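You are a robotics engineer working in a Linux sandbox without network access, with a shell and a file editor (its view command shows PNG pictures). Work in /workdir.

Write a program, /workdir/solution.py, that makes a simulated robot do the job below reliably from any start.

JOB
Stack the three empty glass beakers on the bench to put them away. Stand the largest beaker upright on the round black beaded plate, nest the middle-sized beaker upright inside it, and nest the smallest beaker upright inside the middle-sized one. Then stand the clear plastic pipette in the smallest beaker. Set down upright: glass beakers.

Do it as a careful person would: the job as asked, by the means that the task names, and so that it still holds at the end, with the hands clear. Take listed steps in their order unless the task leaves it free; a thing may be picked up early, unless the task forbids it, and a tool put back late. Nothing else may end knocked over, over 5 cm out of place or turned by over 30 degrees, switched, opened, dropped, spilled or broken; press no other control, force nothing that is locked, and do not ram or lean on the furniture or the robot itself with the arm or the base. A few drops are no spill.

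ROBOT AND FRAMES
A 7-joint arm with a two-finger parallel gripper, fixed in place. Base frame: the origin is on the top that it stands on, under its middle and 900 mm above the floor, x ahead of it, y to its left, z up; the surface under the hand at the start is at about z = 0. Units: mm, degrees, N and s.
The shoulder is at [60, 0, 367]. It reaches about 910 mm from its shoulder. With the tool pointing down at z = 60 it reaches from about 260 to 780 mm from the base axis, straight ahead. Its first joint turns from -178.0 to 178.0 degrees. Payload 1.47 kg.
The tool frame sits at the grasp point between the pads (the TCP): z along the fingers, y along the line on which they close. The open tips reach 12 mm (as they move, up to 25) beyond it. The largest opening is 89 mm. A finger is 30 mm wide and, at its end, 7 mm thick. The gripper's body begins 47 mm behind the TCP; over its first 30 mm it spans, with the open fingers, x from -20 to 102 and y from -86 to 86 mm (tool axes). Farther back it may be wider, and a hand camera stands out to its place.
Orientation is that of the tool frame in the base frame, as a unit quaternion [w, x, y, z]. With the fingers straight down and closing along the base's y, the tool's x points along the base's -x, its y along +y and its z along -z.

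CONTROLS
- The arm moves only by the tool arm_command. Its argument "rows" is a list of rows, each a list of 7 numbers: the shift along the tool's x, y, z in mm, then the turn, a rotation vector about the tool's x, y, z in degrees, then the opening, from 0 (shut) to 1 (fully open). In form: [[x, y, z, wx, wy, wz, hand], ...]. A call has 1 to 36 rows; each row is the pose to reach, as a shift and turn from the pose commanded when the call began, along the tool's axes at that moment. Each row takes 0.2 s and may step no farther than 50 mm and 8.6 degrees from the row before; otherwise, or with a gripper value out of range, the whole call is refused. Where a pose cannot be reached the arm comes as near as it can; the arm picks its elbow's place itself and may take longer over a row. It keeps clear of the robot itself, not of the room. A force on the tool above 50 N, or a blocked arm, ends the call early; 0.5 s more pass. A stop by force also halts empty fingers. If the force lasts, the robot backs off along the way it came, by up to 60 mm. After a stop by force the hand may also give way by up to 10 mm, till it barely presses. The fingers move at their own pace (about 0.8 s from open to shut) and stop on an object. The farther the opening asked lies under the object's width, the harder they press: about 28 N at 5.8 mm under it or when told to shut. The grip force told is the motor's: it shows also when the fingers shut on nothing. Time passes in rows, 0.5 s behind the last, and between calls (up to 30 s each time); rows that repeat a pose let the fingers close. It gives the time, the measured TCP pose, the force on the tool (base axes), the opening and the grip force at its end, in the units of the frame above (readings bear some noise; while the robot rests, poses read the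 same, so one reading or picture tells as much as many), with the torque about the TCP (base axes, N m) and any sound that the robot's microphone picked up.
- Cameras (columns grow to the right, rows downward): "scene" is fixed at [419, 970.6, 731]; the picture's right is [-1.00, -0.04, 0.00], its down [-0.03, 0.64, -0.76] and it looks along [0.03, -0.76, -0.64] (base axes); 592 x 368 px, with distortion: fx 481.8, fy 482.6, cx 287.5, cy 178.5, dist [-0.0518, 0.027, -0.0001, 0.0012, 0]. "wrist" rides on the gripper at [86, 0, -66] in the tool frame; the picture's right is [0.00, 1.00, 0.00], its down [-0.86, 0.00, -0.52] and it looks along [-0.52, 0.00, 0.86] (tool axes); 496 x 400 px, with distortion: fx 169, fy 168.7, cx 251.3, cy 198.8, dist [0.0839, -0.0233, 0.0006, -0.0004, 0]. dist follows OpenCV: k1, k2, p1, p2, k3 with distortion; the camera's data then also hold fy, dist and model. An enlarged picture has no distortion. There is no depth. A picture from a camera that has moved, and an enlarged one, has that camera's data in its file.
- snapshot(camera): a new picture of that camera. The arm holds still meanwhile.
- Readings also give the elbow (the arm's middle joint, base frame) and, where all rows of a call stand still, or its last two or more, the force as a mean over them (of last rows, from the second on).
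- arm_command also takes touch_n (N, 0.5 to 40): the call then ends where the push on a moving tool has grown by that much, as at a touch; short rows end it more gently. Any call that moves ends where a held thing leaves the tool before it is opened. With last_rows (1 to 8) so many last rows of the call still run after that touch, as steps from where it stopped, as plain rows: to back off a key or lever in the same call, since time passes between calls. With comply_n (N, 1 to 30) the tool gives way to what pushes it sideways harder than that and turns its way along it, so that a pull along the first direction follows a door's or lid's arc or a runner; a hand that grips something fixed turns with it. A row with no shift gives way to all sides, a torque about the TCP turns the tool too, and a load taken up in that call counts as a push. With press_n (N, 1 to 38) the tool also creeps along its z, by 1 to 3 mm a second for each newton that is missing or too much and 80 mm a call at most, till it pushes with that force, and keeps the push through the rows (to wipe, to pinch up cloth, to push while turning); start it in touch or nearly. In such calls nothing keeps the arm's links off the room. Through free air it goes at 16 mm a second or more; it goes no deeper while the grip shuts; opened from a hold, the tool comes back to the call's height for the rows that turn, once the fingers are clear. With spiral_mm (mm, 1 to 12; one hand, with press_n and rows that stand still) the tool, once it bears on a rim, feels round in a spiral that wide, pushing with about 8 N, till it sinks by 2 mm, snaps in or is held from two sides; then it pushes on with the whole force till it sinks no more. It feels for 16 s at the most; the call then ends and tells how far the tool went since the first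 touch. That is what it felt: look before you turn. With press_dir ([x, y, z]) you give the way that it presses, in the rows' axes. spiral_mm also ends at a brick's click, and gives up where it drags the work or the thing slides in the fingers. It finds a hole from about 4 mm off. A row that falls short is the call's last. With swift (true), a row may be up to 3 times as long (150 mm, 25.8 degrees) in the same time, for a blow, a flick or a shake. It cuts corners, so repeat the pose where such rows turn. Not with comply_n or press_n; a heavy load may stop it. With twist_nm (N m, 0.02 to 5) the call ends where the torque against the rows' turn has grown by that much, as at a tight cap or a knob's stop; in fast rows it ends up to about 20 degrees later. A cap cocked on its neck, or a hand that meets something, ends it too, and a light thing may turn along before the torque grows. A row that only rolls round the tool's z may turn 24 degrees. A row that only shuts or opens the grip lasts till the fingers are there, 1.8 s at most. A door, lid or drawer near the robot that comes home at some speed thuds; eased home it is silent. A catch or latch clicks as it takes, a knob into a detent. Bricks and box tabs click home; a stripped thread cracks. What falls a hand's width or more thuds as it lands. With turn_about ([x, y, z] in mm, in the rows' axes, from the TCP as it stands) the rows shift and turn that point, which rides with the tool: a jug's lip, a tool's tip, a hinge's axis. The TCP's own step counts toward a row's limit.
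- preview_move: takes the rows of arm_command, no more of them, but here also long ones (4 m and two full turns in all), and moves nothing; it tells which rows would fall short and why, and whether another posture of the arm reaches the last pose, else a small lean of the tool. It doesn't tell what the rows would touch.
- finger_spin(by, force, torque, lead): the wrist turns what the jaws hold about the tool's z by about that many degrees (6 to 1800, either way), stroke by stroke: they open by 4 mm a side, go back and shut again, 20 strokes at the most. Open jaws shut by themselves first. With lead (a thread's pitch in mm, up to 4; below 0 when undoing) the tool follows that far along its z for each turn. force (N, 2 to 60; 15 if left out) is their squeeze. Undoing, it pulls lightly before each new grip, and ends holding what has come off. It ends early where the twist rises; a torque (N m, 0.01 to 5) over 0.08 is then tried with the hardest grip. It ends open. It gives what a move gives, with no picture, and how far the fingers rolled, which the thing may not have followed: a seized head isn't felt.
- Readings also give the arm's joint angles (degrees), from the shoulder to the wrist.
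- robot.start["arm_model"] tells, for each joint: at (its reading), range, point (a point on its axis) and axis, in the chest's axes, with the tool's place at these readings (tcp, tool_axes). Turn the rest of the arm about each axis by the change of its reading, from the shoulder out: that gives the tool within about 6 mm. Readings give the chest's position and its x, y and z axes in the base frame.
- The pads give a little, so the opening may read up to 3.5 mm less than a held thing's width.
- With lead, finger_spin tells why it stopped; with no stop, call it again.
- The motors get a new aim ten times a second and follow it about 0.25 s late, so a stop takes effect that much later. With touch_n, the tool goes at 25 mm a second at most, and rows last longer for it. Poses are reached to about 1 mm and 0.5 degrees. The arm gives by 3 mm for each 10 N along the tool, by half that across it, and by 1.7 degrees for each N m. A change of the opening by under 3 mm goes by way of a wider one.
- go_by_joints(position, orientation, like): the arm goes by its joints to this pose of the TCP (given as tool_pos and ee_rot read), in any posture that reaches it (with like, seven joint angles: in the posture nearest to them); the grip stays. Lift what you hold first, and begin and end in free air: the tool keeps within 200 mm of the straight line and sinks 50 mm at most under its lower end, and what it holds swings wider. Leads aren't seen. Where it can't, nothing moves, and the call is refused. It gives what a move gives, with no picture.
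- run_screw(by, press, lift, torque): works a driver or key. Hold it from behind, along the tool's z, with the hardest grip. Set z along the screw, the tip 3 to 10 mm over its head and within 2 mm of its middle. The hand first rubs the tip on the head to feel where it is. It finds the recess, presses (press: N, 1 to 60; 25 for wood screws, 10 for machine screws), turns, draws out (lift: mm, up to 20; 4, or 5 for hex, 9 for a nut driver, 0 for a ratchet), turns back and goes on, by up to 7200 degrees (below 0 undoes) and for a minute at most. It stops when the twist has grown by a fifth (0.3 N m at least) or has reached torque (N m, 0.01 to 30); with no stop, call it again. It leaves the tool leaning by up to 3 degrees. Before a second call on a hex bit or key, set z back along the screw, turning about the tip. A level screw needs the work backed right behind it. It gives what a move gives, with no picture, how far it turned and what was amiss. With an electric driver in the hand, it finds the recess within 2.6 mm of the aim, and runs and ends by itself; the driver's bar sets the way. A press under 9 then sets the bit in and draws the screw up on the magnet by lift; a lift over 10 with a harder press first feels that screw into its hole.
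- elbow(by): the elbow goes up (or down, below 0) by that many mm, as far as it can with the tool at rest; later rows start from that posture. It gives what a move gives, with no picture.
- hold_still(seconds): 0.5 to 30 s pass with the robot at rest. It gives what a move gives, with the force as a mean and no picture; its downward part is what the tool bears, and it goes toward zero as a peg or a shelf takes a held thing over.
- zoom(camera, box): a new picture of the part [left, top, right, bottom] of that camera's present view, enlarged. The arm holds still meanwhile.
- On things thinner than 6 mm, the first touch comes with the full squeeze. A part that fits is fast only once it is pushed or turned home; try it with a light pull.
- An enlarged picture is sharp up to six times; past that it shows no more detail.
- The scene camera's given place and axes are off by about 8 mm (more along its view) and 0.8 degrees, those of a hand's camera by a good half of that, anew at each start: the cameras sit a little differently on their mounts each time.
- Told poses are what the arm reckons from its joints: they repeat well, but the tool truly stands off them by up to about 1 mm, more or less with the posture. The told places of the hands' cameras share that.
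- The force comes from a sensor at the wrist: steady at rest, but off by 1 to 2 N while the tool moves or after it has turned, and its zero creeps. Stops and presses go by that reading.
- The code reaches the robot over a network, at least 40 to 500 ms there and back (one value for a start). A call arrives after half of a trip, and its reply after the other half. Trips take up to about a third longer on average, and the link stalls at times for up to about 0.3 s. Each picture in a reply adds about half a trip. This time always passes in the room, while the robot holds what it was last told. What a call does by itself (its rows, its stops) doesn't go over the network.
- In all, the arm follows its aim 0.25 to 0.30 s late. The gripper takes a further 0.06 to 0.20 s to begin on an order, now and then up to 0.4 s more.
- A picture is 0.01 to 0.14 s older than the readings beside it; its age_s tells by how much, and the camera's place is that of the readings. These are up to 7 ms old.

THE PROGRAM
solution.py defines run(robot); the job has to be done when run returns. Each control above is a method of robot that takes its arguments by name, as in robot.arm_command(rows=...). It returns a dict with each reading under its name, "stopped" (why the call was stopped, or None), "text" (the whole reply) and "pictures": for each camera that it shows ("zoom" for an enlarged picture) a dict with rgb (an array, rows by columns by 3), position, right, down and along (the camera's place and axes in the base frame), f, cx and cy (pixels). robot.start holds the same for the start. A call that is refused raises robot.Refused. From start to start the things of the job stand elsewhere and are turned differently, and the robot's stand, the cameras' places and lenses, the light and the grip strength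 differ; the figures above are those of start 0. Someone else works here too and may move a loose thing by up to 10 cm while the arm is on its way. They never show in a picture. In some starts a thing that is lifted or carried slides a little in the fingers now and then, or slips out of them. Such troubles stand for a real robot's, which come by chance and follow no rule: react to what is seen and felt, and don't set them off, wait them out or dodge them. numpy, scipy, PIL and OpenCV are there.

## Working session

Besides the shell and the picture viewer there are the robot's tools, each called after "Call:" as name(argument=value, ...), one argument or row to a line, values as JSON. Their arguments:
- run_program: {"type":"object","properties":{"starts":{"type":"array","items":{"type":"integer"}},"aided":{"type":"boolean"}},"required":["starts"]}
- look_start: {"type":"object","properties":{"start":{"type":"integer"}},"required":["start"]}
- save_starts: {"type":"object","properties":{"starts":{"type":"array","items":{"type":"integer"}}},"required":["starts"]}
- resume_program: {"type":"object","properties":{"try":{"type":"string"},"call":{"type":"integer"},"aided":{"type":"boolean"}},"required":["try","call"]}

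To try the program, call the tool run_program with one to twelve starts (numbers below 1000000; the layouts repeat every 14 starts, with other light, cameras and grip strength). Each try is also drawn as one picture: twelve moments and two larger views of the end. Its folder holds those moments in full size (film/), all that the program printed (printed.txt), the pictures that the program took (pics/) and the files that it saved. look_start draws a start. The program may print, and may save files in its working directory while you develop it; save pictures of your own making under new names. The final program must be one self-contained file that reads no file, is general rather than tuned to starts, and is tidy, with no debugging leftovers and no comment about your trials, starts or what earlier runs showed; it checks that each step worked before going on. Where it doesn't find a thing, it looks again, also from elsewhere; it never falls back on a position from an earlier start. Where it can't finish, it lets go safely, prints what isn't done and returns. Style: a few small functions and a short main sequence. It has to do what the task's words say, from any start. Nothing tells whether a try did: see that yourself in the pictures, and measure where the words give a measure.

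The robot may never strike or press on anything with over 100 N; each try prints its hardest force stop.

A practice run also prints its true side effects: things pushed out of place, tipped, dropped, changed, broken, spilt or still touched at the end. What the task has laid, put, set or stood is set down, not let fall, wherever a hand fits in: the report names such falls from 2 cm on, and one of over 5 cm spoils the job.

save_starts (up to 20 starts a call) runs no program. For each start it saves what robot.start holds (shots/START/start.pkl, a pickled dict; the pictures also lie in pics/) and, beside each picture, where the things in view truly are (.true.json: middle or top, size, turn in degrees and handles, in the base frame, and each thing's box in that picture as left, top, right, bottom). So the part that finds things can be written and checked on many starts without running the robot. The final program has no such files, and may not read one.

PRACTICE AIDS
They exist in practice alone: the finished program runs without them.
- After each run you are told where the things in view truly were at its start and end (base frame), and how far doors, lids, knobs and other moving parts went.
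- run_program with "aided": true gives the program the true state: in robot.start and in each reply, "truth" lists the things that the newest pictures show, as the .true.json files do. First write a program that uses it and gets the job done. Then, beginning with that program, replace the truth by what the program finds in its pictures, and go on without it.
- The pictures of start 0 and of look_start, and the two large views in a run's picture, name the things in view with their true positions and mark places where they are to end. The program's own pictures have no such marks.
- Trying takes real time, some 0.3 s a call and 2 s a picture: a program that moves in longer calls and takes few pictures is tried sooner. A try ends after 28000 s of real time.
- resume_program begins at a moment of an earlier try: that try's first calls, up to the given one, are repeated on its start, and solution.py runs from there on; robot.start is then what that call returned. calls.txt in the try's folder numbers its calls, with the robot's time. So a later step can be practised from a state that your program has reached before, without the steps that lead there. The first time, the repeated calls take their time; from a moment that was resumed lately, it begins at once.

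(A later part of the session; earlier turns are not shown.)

Call:
run_program(
  starts=[100,101,102,103,104,105,106,107,108,109,110,111],
)

```text
start 100: the program ran to its end; ended at 426 s after 286 calls; force stops 0; side effects: none; picture: runs/024_start100/film.png
truly, at the start (base frame, mm): large glass beaker middle [879.0, 72.0, 48.0], turned 32.0 degrees; beaded black coaster middle [410.0, 55.0, 11.0], turned 26.0 degrees; glass beaker middle [826.0, -194.0, 37.0], turned 80.0 degrees; small glass beaker middle [754.0, -70.0, 30.0], turned -19.0 degrees; short plastic pipette middle [233.0, -110.0, 5.0], turned 87.0 degrees; magnetic stir bar middle [398.0, -141.0, 4.0], turned -70.0 degrees; scale tare button middle [485.0, -254.0, 19.0], slid to -0.0 (shut 0.0, open 2.0); stirrer speed dial middle [242.0, -224.0, 57.0], turned to 0.0 degrees (shut 0.0, open 270.0); magnetic stirrer middle [280.0, -290.0, 25.0], turned 180.0 degrees; scale middle [540.0, -340.0, 9.0], turned 180.0 degrees; alcohol pump middle [780.0, -338.0, 199.0], slid to -0.0 (shut 0.0, open 13.0)
truly, at the end (base frame, mm): large glass beaker middle [412.0, 56.0, 55.0], turned 81.0 degrees; beaded black coaster middle [410.0, 55.0, 11.0], turned 26.0 degrees; glass beaker middle [412.0, 55.0, 48.0], turned 133.0 degrees; small glass beaker middle [412.0, 55.0, 45.0], turned 42.0 degrees; short plastic pipette middle [413.0, 76.0, 88.0], turned -142.0 degrees; magnetic stir bar middle [398.0, -141.0, 4.0], turned -70.0 degrees; scale tare button middle [485.0, -254.0, 19.0], slid to -0.0 (shut 0.0, open 2.0); stirrer speed dial middle [242.0, -224.0, 57.0], turned to 0.0 degrees (shut 0.0, open 270.0); magnetic stirrer middle [280.0, -290.0, 25.0], turned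 180.0 degrees; scale middle [540.0, -340.0, 9.0], turned 180.0 degrees
truly, parts that move: scale tare button slides from 0 (shut) to 2 (open) mm: -0 at the start, -0 to -0 on the way, -0 at the end; stirrer speed dial turns from 0 (shut) to 270 (open) degrees: 0 at the start, 0 to 0 on the way, 0 at the end; alcohol pump slides from 0 (shut) to 13 (open) mm: -0 at the start, -0 to -0 on the way, -0 at the end; atomiser button slides from 0 (shut) to 5 (open) mm: -0 at the start, -0 to -0 on the way, -0 at the end
The beakers are nested on the plate and the pipette stands in the smallest.

start 101: the program ran to its end; ended at 613 s after 338 calls; force stops 0; side effects: none; picture: runs/024_start101/film.png
truly, at the start (base frame, mm): large glass beaker middle [743.0, 359.0, 48.0], turned 127.0 degrees; beaded black coaster middle [194.0, 171.0, 11.0], turned -40.0 degrees; glass beaker middle [643.0, 574.0, 37.0], turned 22.0 degrees; small glass beaker middle [497.0, 408.0, 30.0], turned 110.0 degrees; short plastic pipette middle [313.0, 87.0, 5.0], turned 132.0 degrees; magnetic stir bar middle [452.0, 183.0, 4.0], turned -25.0 degrees; scale tare button middle [593.0, 164.0, 19.0], slid to -0.0 (shut 0.0, open 2.0); stirrer speed dial middle [400.0, 13.0, 57.0], turned to 0.0 degrees (shut 0.0, open 270.0)
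truly, at the end (base frame, mm): large glass beaker middle [194.0, 173.0, 55.0], turned -171.0 degrees; beaded black coaster middle [194.0, 171.0, 11.0], turned -40.0 degrees; glass beaker middle [192.0, 174.0, 48.0], turned 2.0 degrees; small glass beaker middle [192.0, 174.0, 45.0], turned 23.0 degrees; short plastic pipette middle [179.0, 188.0, 89.0], turned -147.0 degrees; stirrer speed dial middle [400.0, 13.0, 57.0], turned to 0.0 degrees (shut 0.0, open 270.0); perfume bottle cap middle [205.0, -106.0, 73.0], turned -130.0 degrees; magnetic stir bar middle [452.0, 183.0, 4.0], turned -25.0 degrees; unlabelled perfume bottle middle [205.0, -106.0, 36.0], turned -130.0 degrees; magnetic stirrer middle [474.0, -7.0, 25.0], turned -135.0 degrees; unlabelled perfume bottle middle [325.0, -113.0, 36.0], turned -140.0 degrees; atomiser button middle [134.0, -177.0, 108.0], slid to -0.0 (shut 0.0, open 5.0); dropper cap middle [410.0, -184.0, 85.0], turned -135.0 degrees; perfume atomiser middle [134.0, -177.0, 49.0], turned -135.0 degrees; dropper bottle middle [410.0, -184.0, 64.0], turned -135.0 degrees; dropper cap middle [350.0, -244.0, 85.0], turned -128.0 degrees
truly, parts that move: scale tare button slides from 0 (shut) to 2 (open) mm: -0 at the start, -0 to -0 on the way, -0 at the end; stirrer speed dial turns from 0 (shut) to 270 (open) degrees: 0 at the start, 0 to 0 on the way, 0 at the end; alcohol pump slides from 0 (shut) to 13 (open) mm: -0 at the start, -0 to -0 on the way, -0 at the end; atomiser button slides from 0 (shut) to 5 (open) mm: -0 at the start, -0 to -0 on the way, -0 at the end
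Setback: the large beaker has been moved.
The beakers are nested on the plate and the pipette stands in the smallest.

start 102: the program ran to its end; ended at 346 s after 254 calls; force stops 0; side effects: none; picture: runs/024_start102/film.png
truly, at the start (base frame, mm): large glass beaker middle [510.0, 346.0, 48.0], turned -38.0 degrees; beaded black coaster middle [330.0, 245.0, 11.0], turned 39.0 degrees; glass beaker middle [584.0, 272.0, 37.0], turned -63.0 degrees; small glass beaker middle [496.0, 176.0, 30.0], turned -174.0 degrees; short plastic pipette middle [277.0, 52.0, 5.0], turned 132.0 degrees; magnetic stir bar middle [416.0, 147.0, 4.0], turned -25.0 degrees
truly, at the end (base frame, mm): large glass beaker middle [331.0, 248.0, 55.0], turned 12.0 degrees; beaded black coaster middle [330.0, 246.0, 11.0], turned 39.0 degrees; glass beaker middle [330.0, 247.0, 48.0], turned -93.0 degrees; small glass beaker middle [330.0, 247.0, 46.0], turned 162.0 degrees; short plastic pipette middle [314.0, 260.0, 90.0], turned 91.0 degrees; magnetic stir bar middle [416.0, 147.0, 4.0], turned -25.0 degrees; stirrer speed dial middle [365.0, -22.0, 57.0], turned to 0.0 degrees (shut 0.0, open 270.0); scale tare button middle [558.0, 128.0, 19.0], slid to -0.0 (shut 0.0, open 2.0); magnetic stirrer middle [438.0, -42.0, 25.0], turned -135.0 degrees; scale middle [658.0, 106.0, 9.0], turned -135.0 degrees; alcohol pump middle [826.0, 278.0, 199.0], slid to -0.0 (shut 0.0, open 13.0)
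truly, parts that move: alcohol pump slides from 0 (shut) to 13 (open) mm: -0 at the start, -0 to -0 on the way, -0 at the end; scale tare button slides from 0 (shut) to 2 (open) mm: -0 at the start, -0 to -0 on the way, -0 at the end; stirrer speed dial turns from 0 (shut) to 270 (open) degrees: 0 at the start, 0 to 0 on the way, 0 at the end; atomiser button slides from 0 (shut) to 5 (open) mm: -0 at the start, -0 to -0 on the way, -0 at the end
The beakers are nested on the plate and the pipette stands in the smallest.

start 103: the program ran to its end; ended at 399 s after 285 calls; force stops 0; side effects: none; picture: runs/024_start103/film.png
truly, at the start (base frame, mm): large glass beaker middle [588.0, 563.0, 48.0], turned 103.0 degrees; beaded black coaster middle [406.0, 383.0, 11.0], turned -54.0 degrees; glass beaker middle [687.0, 372.0, 37.0], turned -33.0 degrees; small glass beaker middle [476.0, 542.0, 30.0], turned -165.0 degrees; short plastic pipette middle [313.0, 87.0, 5.0], turned 132.0 degrees
truly, at the end (base frame, mm): large glass beaker middle [405.0, 382.0, 55.0], turned 148.0 degrees; beaded black coaster middle [406.0, 383.0, 11.0], turned -54.0 degrees; glass beaker middle [404.0, 379.0, 48.0], turned -21.0 degrees; small glass beaker middle [405.0, 379.0, 46.0], turned 145.0 degrees; short plastic pipette middle [389.0, 395.0, 89.0], turned -157.0 degrees; magnetic stir bar middle [452.0, 183.0, 4.0], turned -25.0 degrees; stirrer speed dial middle [400.0, 13.0, 57.0], turned to 0.0 degrees (shut 0.0, open 270.0); scale tare button middle [593.0, 164.0, 19.0], slid to -0.0 (shut 0.0, open 2.0); magnetic stirrer middle [474.0, -7.0, 25.0], turned -135.0 degrees
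truly, parts that move: stirrer speed dial turns from 0 (shut) to 270 (open) degrees: 0 at the start, 0 to 0 on the way, 0 at the end; alcohol pump slides from 0 (shut) to 13 (open) mm: -0 at the start, -0 to -0 on the way, -0 at the end; scale tare button slides from 0 (shut) to 2 (open) mm: -0 at the start, -0 to -0 on the way, -0 at the end
The beakers are nested on the plate and the pipette stands in the smallest.

start 104: the program ran to its end; ended at 414 s after 276 calls; force stops 0; side effects: none; picture: runs/024_start104/film.png
truly, at the start (base frame, mm): large glass beaker middle [558.0, 651.0, 48.0], turned 31.0 degrees; beaded black coaster middle [294.0, 341.0, 11.0], turned -86.0 degrees; glass beaker middle [426.0, 159.0, 37.0], turned 111.0 degrees; small glass beaker middle [390.0, 477.0, 30.0], turned -80.0 degrees; short plastic pipette middle [242.0, 17.0, 5.0], turned 132.0 degrees; scale tare button middle [523.0, 93.0, 19.0], slid to -0.0 (shut 0.0, open 2.0); magnetic stir bar middle [381.0, 112.0, 4.0], turned -25.0 degrees; stirrer speed dial middle [330.0, -58.0, 57.0], turned to 0.0 degrees (shut 0.0, open 270.0); magnetic stirrer middle [403.0, -78.0, 25.0], turned -135.0 degrees; scale middle [622.0, 71.0, 9.0], turned -135.0 degrees; alcohol pump middle [790.0, 242.0, 199.0], slid to -0.0 (shut 0.0, open 13.0); dropper cap middle [340.0, -254.0, 85.0], turned -135.0 degrees; magnetic stirrer plug middle [699.0, -203.0, 110.0], turned -135.0 degrees; magnetic stirrer cord middle [608.0, -165.0, 15.0]
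truly, at the end (base frame, mm): large glass beaker middle [293.0, 341.0, 55.0], turned 104.0 degrees; beaded black coaster middle [294.0, 341.0, 11.0], turned -86.0 degrees; glass beaker middle [292.0, 338.0, 48.0], turned 90.0 degrees; small glass beaker middle [292.0, 337.0, 45.0], turned -125.0 degrees; short plastic pipette middle [273.0, 346.0, 88.0], turned -92.0 degrees; magnetic stir bar middle [381.0, 112.0, 4.0], turned -25.0 degrees; stirrer speed dial middle [330.0, -58.0, 57.0], turned to 0.0 degrees (shut 0.0, open 270.0); scale tare button middle [523.0, 93.0, 19.0], slid to -0.0 (shut 0.0, open 2.0)
truly, parts that move: scale tare button slides from 0 (shut) to 2 (open) mm: -0 at the start, -0 to -0 on the way, -0 at the end; stirrer speed dial turns from 0 (shut) to 270 (open) degrees: 0 at the start, 0 to 0 on the way, 0 at the end; alcohol pump slides from 0 (shut) to 13 (open) mm: -0 at the start, -0 to -0 on the way, -0 at the end
Setback: the middle-sized beaker has been moved.
The beakers are nested on the plate and the pipette stands in the smallest.

start 105: the program ran to its end; ended at 427 s after 285 calls; force stops 0; side effects: none; picture: runs/024_start105/film.png
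truly, at the start (base frame, mm): large glass beaker middle [808.0, -257.0, 48.0], turned -34.0 degrees; beaded black coaster middle [426.0, -9.0, 11.0], turned -56.0 degrees; glass beaker middle [529.0, -188.0, 37.0], turned 17.0 degrees; small glass beaker middle [883.0, -68.0, 30.0], turned -159.0 degrees; short plastic pipette middle [283.0, -160.0, 5.0], turned 87.0 degrees
truly, at the end (base frame, mm): large glass beaker middle [427.0, -9.0, 55.0], turned -62.0 degrees; beaded black coaster middle [426.0, -9.0, 11.0], turned -56.0 degrees; glass beaker middle [424.0, -9.0, 48.0], turned 110.0 degrees; small glass beaker middle [424.0, -9.0, 45.0], turned -40.0 degrees; short plastic pipette middle [428.0, 11.0, 88.0], turned 149.0 degrees; magnetic stir bar middle [448.0, -191.0, 4.0], turned -70.0 degrees; stirrer speed dial middle [292.0, -274.0, 57.0], turned to 0.0 degrees (shut 0.0, open 270.0); scale tare button middle [535.0, -304.0, 19.0], slid to -0.0 (shut 0.0, open 2.0); magnetic stirrer middle [330.0, -340.0, 25.0], turned 180.0 degrees; scale middle [590.0, -390.0, 9.0], turned 180.0 degrees; perfume bottle cap middle [70.0, -220.0, 73.0], turned -175.0 degrees
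truly, parts that move: alcohol pump slides from 0 (shut) to 13 (open) mm: -0 at the start, -0 to -0 on the way, -0 at the end; scale tare button slides from 0 (shut) to 2 (open) mm: -0 at the start, -0 to -0 on the way, -0 at the end; stirrer speed dial turns from 0 (shut) to 270 (open) degrees: 0 at the start, 0 to 0 on the way, 0 at the end; atomiser button slides from 0 (shut) to 5 (open) mm: -0 at the start, -0 to -0 on the way, -0 at the end
The beakers are nested on the plate and the pipette stands in the smallest.

start 106: the program ran to its end; ended at 434 s after 287 calls; force stops 0; side effects: none; picture: runs/024_start106/film.png
truly, at the start (base frame, mm): large glass beaker middle [690.0, 38.0, 48.0], turned -144.0 degrees; beaded black coaster middle [272.0, -49.0, 11.0], turned -89.0 degrees; glass beaker middle [827.0, -220.0, 37.0], turned -146.0 degrees; small glass beaker middle [536.0, 50.0, 30.0], turned 93.0 degrees; short plastic pipette middle [183.0, -160.0, 5.0], turned 87.0 degrees; magnetic stirrer plug middle [350.0, -638.0, 110.0], turned 180.0 degrees; dropper cap middle [60.0, -420.0, 85.0], turned 180.0 degrees; magnetic stirrer middle [230.0, -340.0, 25.0], turned 180.0 degrees; stirrer speed dial middle [192.0, -274.0, 57.0], turned to 0.0 degrees (shut 0.0, open 270.0); magnetic stirrer cord middle [313.0, -547.0, 15.0]; scale tare button middle [435.0, -304.0, 19.0], slid to -0.0 (shut 0.0, open 2.0); scale middle [490.0, -390.0, 9.0], turned 180.0 degrees; dropper bottle middle [60.0, -420.0, 64.0], turned 180.0 degrees; alcohol pump middle [730.0, -388.0, 199.0], slid to -0.0 (shut 0.0, open 13.0); magnetic stir bar middle [348.0, -191.0, 4.0], turned -70.0 degrees
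truly, at the end (base frame, mm): large glass beaker middle [273.0, -49.0, 55.0], turned -115.0 degrees; beaded black coaster middle [272.0, -49.0, 11.0], turned -89.0 degrees; glass beaker middle [272.0, -48.0, 48.0], turned -171.0 degrees; small glass beaker middle [273.0, -48.0, 45.0], turned 121.0 degrees; short plastic pipette middle [281.0, -29.0, 89.0], turned 147.0 degrees; stirrer speed dial middle [192.0, -274.0, 57.0], turned to 0.0 degrees (shut 0.0, open 270.0); magnetic stir bar middle [348.0, -191.0, 4.0], turned -70.0 degrees; magnetic stirrer middle [230.0, -340.0, 25.0], turned 180.0 degrees; scale tare button middle [435.0, -304.0, 19.0], slid to -0.0 (shut 0.0, open 2.0); perfume bottle cap middle [-30.0, -220.0, 73.0], turned -175.0 degrees; unlabelled perfume bottle middle [50.0, -310.0, 36.0], turned 175.0 degrees; dropper cap middle [60.0, -420.0, 85.0], turned 180.0 degrees; unlabelled perfume bottle middle [-30.0, -220.0, 36.0], turned -175.0 degrees; dropper bottle middle [60.0, -420.0, 64.0], turned 180.0 degrees; scale middle [490.0, -390.0, 9.0], turned 180.0 degrees; dropper cap middle [-25.0, -420.0, 85.0], turned -173.0 degrees
truly, parts that move: stirrer speed dial turns from 0 (shut) to 270 (open) degrees: 0 at the start, 0 to 0 on the way, 0 at the end; scale tare button slides from 0 (shut) to 2 (open) mm: -0 at the start, -0 to -0 on the way, -0 at the end; alcohol pump slides from 0 (shut) to 13 (open) mm: -0 at the start, -0 to -0 on the way, -0 at the end; atomiser button slides from 0 (shut) to 5 (open) mm: -0 at the start, -0 to -0 on the way, -0 at the end
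The beakers are nested on the plate and the pipette stands in the smallest.

start 107: the program ran to its end; ended at 407 s after 286 calls; force stops 0; side effects: none; picture: runs/024_start107/film.png
truly, at the start (base frame, mm): large glass beaker middle [513.0, -631.0, 48.0], turned 178.0 degrees; beaded black coaster middle [231.0, -242.0, 11.0], turned -96.0 degrees; glass beaker middle [156.0, -728.0, 37.0], turned -153.0 degrees; small glass beaker middle [298.0, -504.0, 30.0], turned 179.0 degrees; short plastic pipette middle [17.0, -242.0, 5.0], turned 42.0 degrees; magnetic stirrer plug middle [-204.0, -699.0, 110.0], turned 135.0 degrees; dropper cap middle [-254.0, -339.0, 85.0], turned 135.0 degrees; magnetic stirrer middle [-78.0, -403.0, 25.0], turned 135.0 degrees; magnetic stirrer cord middle [-165.0, -608.0, 15.0]; stirrer speed dial middle [-58.0, -330.0, 57.0], turned to 0.0 degrees (shut 0.0, open 270.0); dropper bottle middle [-254.0, -339.0, 64.0], turned 135.0 degrees; dropper cap middle [-315.0, -279.0, 85.0], turned 142.0 degrees; scale tare button middle [93.0, -523.0, 19.0], slid to -0.0 (shut 0.0, open 2.0); scale middle [71.0, -622.0, 9.0], turned 135.0 degrees; dropper bottle middle [-315.0, -279.0, 64.0], turned 142.0 degrees; unlabelled perfume bottle middle [-184.0, -255.0, 36.0], turned 130.0 degrees
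truly, at the end (base frame, mm): large glass beaker middle [231.0, -242.0, 55.0], turned 133.0 degrees; beaded black coaster middle [231.0, -243.0, 11.0], turned -96.0 degrees; glass beaker middle [230.0, -240.0, 48.0], turned -78.0 degrees; small glass beaker middle [230.0, -240.0, 45.0], turned -127.0 degrees; short plastic pipette middle [247.0, -227.0, 88.0], turned 99.0 degrees; magnetic stir bar middle [112.0, -381.0, 4.0], turned -115.0 degrees; stirrer speed dial middle [-58.0, -330.0, 57.0], turned to 0.0 degrees (shut 0.0, open 270.0); scale tare button middle [93.0, -523.0, 19.0], slid to -0.0 (shut 0.0, open 2.0); magnetic stirrer middle [-78.0, -403.0, 25.0], turned 135.0 degrees; scale middle [71.0, -622.0, 9.0], turned 135.0 degrees; perfume bottle cap middle [-177.0, -134.0, 73.0], turned 140.0 degrees
truly, parts that move: stirrer speed dial turns from 0 (shut) to 270 (open) degrees: 0 at the start, 0 to 0 on the way, 0 at the end; scale tare button slides from 0 (shut) to 2 (open) mm: -0 at the start, -0 to -0 on the way, -0 at the end; alcohol pump slides from 0 (shut) to 13 (open) mm: -0 at the start, -0 to -0 on the way, -0 at the end; atomiser button slides from 0 (shut) to 5 (open) mm: -0 at the start, -0 to -0 on the way, -0 at the end
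The beakers are nested on the plate and the pipette stands in the smallest.

start 108: the program ran to its end; ended at 403 s after 256 calls; force stops 0; side effects: none; picture: runs/024_start108/film.png
truly, at the start (base frame, mm): large glass beaker middle [798.0, -263.0, 48.0], turned 16.0 degrees; beaded black coaster middle [357.0, 50.0, 11.0], turned 177.0 degrees; glass beaker middle [504.0, -213.0, 37.0], turned 173.0 degrees; small glass beaker middle [499.0, 92.0, 30.0], turned 88.0 degrees; magnetic stir bar middle [348.0, -191.0, 4.0], turned -70.0 degrees; scale tare button middle [435.0, -304.0, 19.0], slid to -0.0 (shut 0.0, open 2.0); stirrer speed dial middle [192.0, -274.0, 57.0], turned to 0.0 degrees (shut 0.0, open 270.0); stirring rod middle [750.0, -165.0, 3.0], turned 0.0 degrees
truly, at the end (base frame, mm): large glass beaker middle [358.0, 49.0, 55.0], turned 39.0 degrees; beaded black coaster middle [357.0, 50.0, 11.0], turned 177.0 degrees; glass beaker middle [356.0, 50.0, 48.0], turned -106.0 degrees; small glass beaker middle [356.0, 50.0, 45.0], turned 131.0 degrees; short plastic pipette middle [344.0, 66.0, 89.0], turned -176.0 degrees; magnetic stir bar middle [348.0, -191.0, 4.0], turned -70.0 degrees; scale tare button middle [435.0, -304.0, 19.0], slid to -0.0 (shut 0.0, open 2.0); stirrer speed dial middle [192.0, -274.0, 57.0], turned to 0.0 degrees (shut 0.0, open 270.0); magnetic stirrer middle [230.0, -340.0, 25.0], turned 180.0 degrees
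truly, parts that move: scale tare button slides from 0 (shut) to 2 (open) mm: -0 at the start, -0 to -0 on the way, -0 at the end; stirrer speed dial turns from 0 (shut) to 270 (open) degrees: 0 at the start, 0 to 0 on the way, 0 at the end; alcohol pump slides from 0 (shut) to 13 (open) mm: -0 at the start, -0 to -0 on the way, -0 at the end
The beakers are nested on the plate and the pipette stands in the smallest.

start 109: the program ran to its end; ended at 445 s after 312 calls; force stops 0; side effects: none; picture: runs/024_start109/film.png
truly, at the start (base frame, mm): large glass beaker middle [773.0, -14.0, 48.0], turned 160.0 degrees; beaded black coaster middle [432.0, -75.0, 11.0], turned 83.0 degrees; glass beaker middle [818.0, -273.0, 37.0], turned -43.0 degrees; small glass beaker middle [574.0, 60.0, 30.0], turned -16.0 degrees; short plastic pipette middle [183.0, -160.0, 5.0], turned 87.0 degrees
truly, at the end (base frame, mm): large glass beaker middle [432.0, -77.0, 55.0], turned 104.0 degrees; beaded black coaster middle [432.0, -75.0, 11.0], turned 83.0 degrees; glass beaker middle [432.0, -78.0, 48.0], turned 18.0 degrees; small glass beaker middle [432.0, -78.0, 45.0], turned 11.0 degrees; short plastic pipette middle [437.0, -57.0, 88.0], turned 98.0 degrees; magnetic stir bar middle [348.0, -191.0, 4.0], turned -70.0 degrees; scale tare button middle [435.0, -304.0, 19.0], slid to -0.0 (shut 0.0, open 2.0); stirrer speed dial middle [192.0, -274.0, 57.0], turned to 0.0 degrees (shut 0.0, open 270.0); scale middle [490.0, -390.0, 9.0], turned 180.0 degrees; magnetic stirrer middle [230.0, -340.0, 25.0], turned 180.0 degrees; alcohol pump middle [730.0, -388.0, 199.0], slid to -0.0 (shut 0.0, open 13.0); stirring rod middle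 [750.0, -165.0, 3.0], turned 0.0 degrees; alcohol dispenser middle [730.0, -410.0, 84.0], turned 180.0 degrees
truly, parts that move: alcohol pump slides from 0 (shut) to 13 (open) mm: -0 at the start, -0 to -0 on the way, -0 at the end; scale tare button slides from 0 (shut) to 2 (open) mm: -0 at the start, -0 to -0 on the way, -0 at the end; stirrer speed dial turns from 0 (shut) to 270 (open) degrees: 0 at the start, 0 to 0 on the way, 0 at the end
Setback: the middle-sized beaker has been moved.
The beakers are nested on the plate and the pipette stands in the smallest.

start 110: the program ran to its end; ended at 346 s after 254 calls; force stops 0; side effects: none; picture: runs/024_start110/film.png
truly, at the start (base frame, mm): large glass beaker middle [756.0, 374.0, 48.0], turned 141.0 degrees; beaded black coaster middle [403.0, 374.0, 11.0], turned 84.0 degrees; glass beaker middle [598.0, 447.0, 37.0], turned 126.0 degrees; small glass beaker middle [549.0, 275.0, 30.0], turned 70.0 degrees; short plastic pipette middle [348.0, 123.0, 5.0], turned 132.0 degrees; stirrer speed dial middle [436.0, 48.0, 57.0], turned to 0.0 degrees (shut 0.0, open 270.0); perfume bottle cap middle [240.0, -71.0, 73.0], turned -130.0 degrees; magnetic stir bar middle [487.0, 218.0, 4.0], turned -25.0 degrees; dropper cap middle [446.0, -148.0, 85.0], turned -135.0 degrees; magnetic stirrer middle [509.0, 28.0, 25.0], turned -135.0 degrees; unlabelled perfume bottle middle [361.0, -78.0, 36.0], turned -140.0 degrees; unlabelled perfume bottle middle [240.0, -71.0, 36.0], turned -130.0 degrees; atomiser button middle [170.0, -141.0, 108.0], slid to -0.0 (shut 0.0, open 5.0)
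truly, at the end (base frame, mm): large glass beaker middle [403.0, 374.0, 55.0], turned -155.0 degrees; beaded black coaster middle [403.0, 374.0, 11.0], turned 84.0 degrees; glass beaker middle [402.0, 375.0, 48.0], turned 180.0 degrees; small glass beaker middle [402.0, 375.0, 47.0], turned 134.0 degrees; short plastic pipette middle [389.0, 390.0, 90.0], turned -159.0 degrees; magnetic stir bar middle [487.0, 218.0, 4.0], turned -25.0 degrees; stirrer speed dial middle [436.0, 48.0, 57.0], turned to 0.0 degrees (shut 0.0, open 270.0); scale tare button middle [629.0, 199.0, 19.0], slid to -0.0 (shut 0.0, open 2.0); magnetic stirrer middle [509.0, 28.0, 25.0], turned -135.0 degrees
truly, parts that move: stirrer speed dial turns from 0 (shut) to 270 (open) degrees: 0 at the start, 0 to 0 on the way, 0 at the end; atomiser button slides from 0 (shut) to 5 (open) mm: -0 at the start, -0 to -0 on the way, -0 at the end; alcohol pump slides from 0 (shut) to 13 (open) mm: -0 at the start, -0 to -0 on the way, -0 at the end; scale tare button slides from 0 (shut) to 2 (open) mm: -0 at the start, -0 to -0 on the way, -0 at the end
The beakers are nested on the plate and the pipette stands in the smallest.

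start 111: the program ran to its end; ended at 459 s after 316 calls; force stops 0; side effects: none; picture: runs/024_start111/film.png
truly, at the start (base frame, mm): large glass beaker middle [610.0, 521.0, 48.0], turned 163.0 degrees; beaded black coaster middle [434.0, 382.0, 11.0], turned -141.0 degrees; glass beaker middle [759.0, 384.0, 37.0], turned -94.0 degrees; small glass beaker middle [500.0, 596.0, 30.0], turned -78.0 degrees; short plastic pipette middle [348.0, 123.0, 5.0], turned 132.0 degrees; stirrer speed dial middle [436.0, 48.0, 57.0], turned to 0.0 degrees (shut 0.0, open 270.0); magnetic stirrer middle [509.0, 28.0, 25.0], turned -135.0 degrees; magnetic stir bar middle [487.0, 218.0, 4.0], turned -25.0 degrees; scale tare button middle [629.0, 199.0, 19.0], slid to -0.0 (shut 0.0, open 2.0); dropper cap middle [446.0, -148.0, 85.0], turned -135.0 degrees; unlabelled perfume bottle middle [361.0, -78.0, 36.0], turned -140.0 degrees; perfume bottle cap middle [240.0, -71.0, 73.0], turned -130.0 degrees; dropper bottle middle [446.0, -148.0, 64.0], turned -135.0 degrees; dropper cap middle [385.0, -208.0, 85.0], turned -128.0 degrees; scale middle [728.0, 177.0, 9.0], turned -135.0 degrees; unlabelled perfume bottle middle [240.0, -71.0, 36.0], turned -130.0 degrees
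truly, at the end (base frame, mm): large glass beaker middle [435.0, 381.0, 55.0], turned -160.0 degrees; beaded black coaster middle [434.0, 382.0, 11.0], turned -141.0 degrees; glass beaker middle [434.0, 381.0, 48.0], turned -66.0 degrees; small glass beaker middle [434.0, 380.0, 45.0], turned -40.0 degrees; short plastic pipette middle [418.0, 394.0, 88.0], turned 151.0 degrees; magnetic stir bar middle [487.0, 218.0, 4.0], turned -25.0 degrees; stirrer speed dial middle [436.0, 48.0, 57.0], turned to 0.0 degrees (shut 0.0, open 270.0); scale tare button middle [629.0, 199.0, 19.0], slid to -0.0 (shut 0.0, open 2.0); magnetic stirrer middle [509.0, 28.0, 25.0], turned -135.0 degrees
truly, parts that move: stirrer speed dial turns from 0 (shut) to 270 (open) degrees: 0 at the start, 0 to 0 on the way, 0 at the end; scale tare button slides from 0 (shut) to 2 (open) mm: -0 at the start, -0 to -0 on the way, -0 at the end; alcohol pump slides from 0 (shut) to 13 (open) mm: -0 at the start, -0 to -0 on the way, -0 at the end; atomiser button slides from 0 (shut) to 5 (open) mm: -0 at the start, -0 to -0 on the way, -0 at the end
The beakers are nested on the plate and the pipette stands in the smallest.
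```

View /workdir/runs/024_start101/film.png

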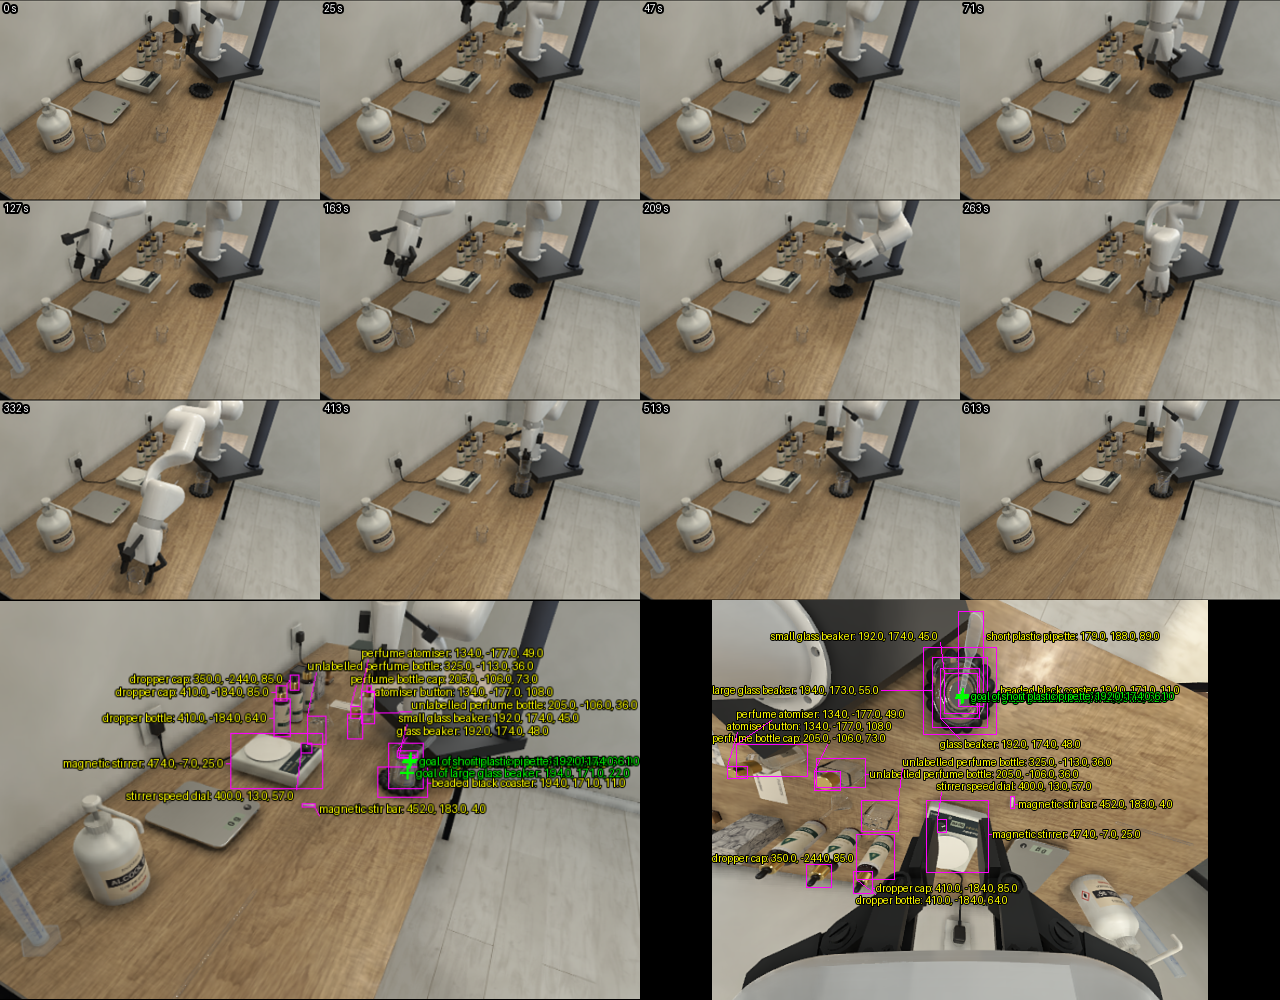

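```bash
cd /workdir && for d in runs/024_start*; do echo "$d: $(tr '\n' '|' < $d/printed.txt)"; done; ls runs/024_start101 runs/024_start101/film; head -5 runs/024_start101/calls.txt | cut -c1-250; df -h /workdir | tail -1
```

```text
runs/024_start100: The beakers are nested on the plate and the pipette stands in the smallest.|
runs/024_start101: Setback: the large beaker has been moved.|The beakers are nested on the plate and the pipette stands in the smallest.|
runs/024_start102: The beakers are nested on the plate and the pipette stands in the smallest.|
runs/024_start103: The beakers are nested on the plate and the pipette stands in the smallest.|
runs/024_start104: Setback: the middle-sized beaker has been moved.|The beakers are nested on the plate and the pipette stands in the smallest.|
runs/024_start105: The beakers are nested on the plate and the pipette stands in the smallest.|
runs/024_start106: The beakers are nested on the plate and the pipette stands in the smallest.|
runs/024_start107: The beakers are nested on the plate and the pipette stands in the smallest.|
runs/024_start108: The beakers are nested on the plate and the pipette stands in the smallest.|
runs/024_start109: Setback: the middle-sized beaker has been moved.|The beakers are nested on the plate and the pipette stands in the smallest.|
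runs/024_start110: The beakers are nested on the plate and the pipette stands in the smallest.|
runs/024_start111: The beakers are nested on the plate and the pipette stands in the smallest.|
runs/024_start101:
calls.txt
film
film.png
pics
printed.txt
solution.py

runs/024_start101/film:
00_0s.png
01_25s.png
02_47s.png
03_71s.png
04_127s.png
05_163s.png
06_209s.png
07_263s.png
08_332s.png
09_413s.png
10_513s.png
11_613s.png
1 1.2 s arm_command
2 4.9 s go_by_joints
3 6.2 s hold_still
4 6.6 s zoom
5 8.6 s go_by_joints
/dev/vda        252G  4.2G   77G   6% /
```

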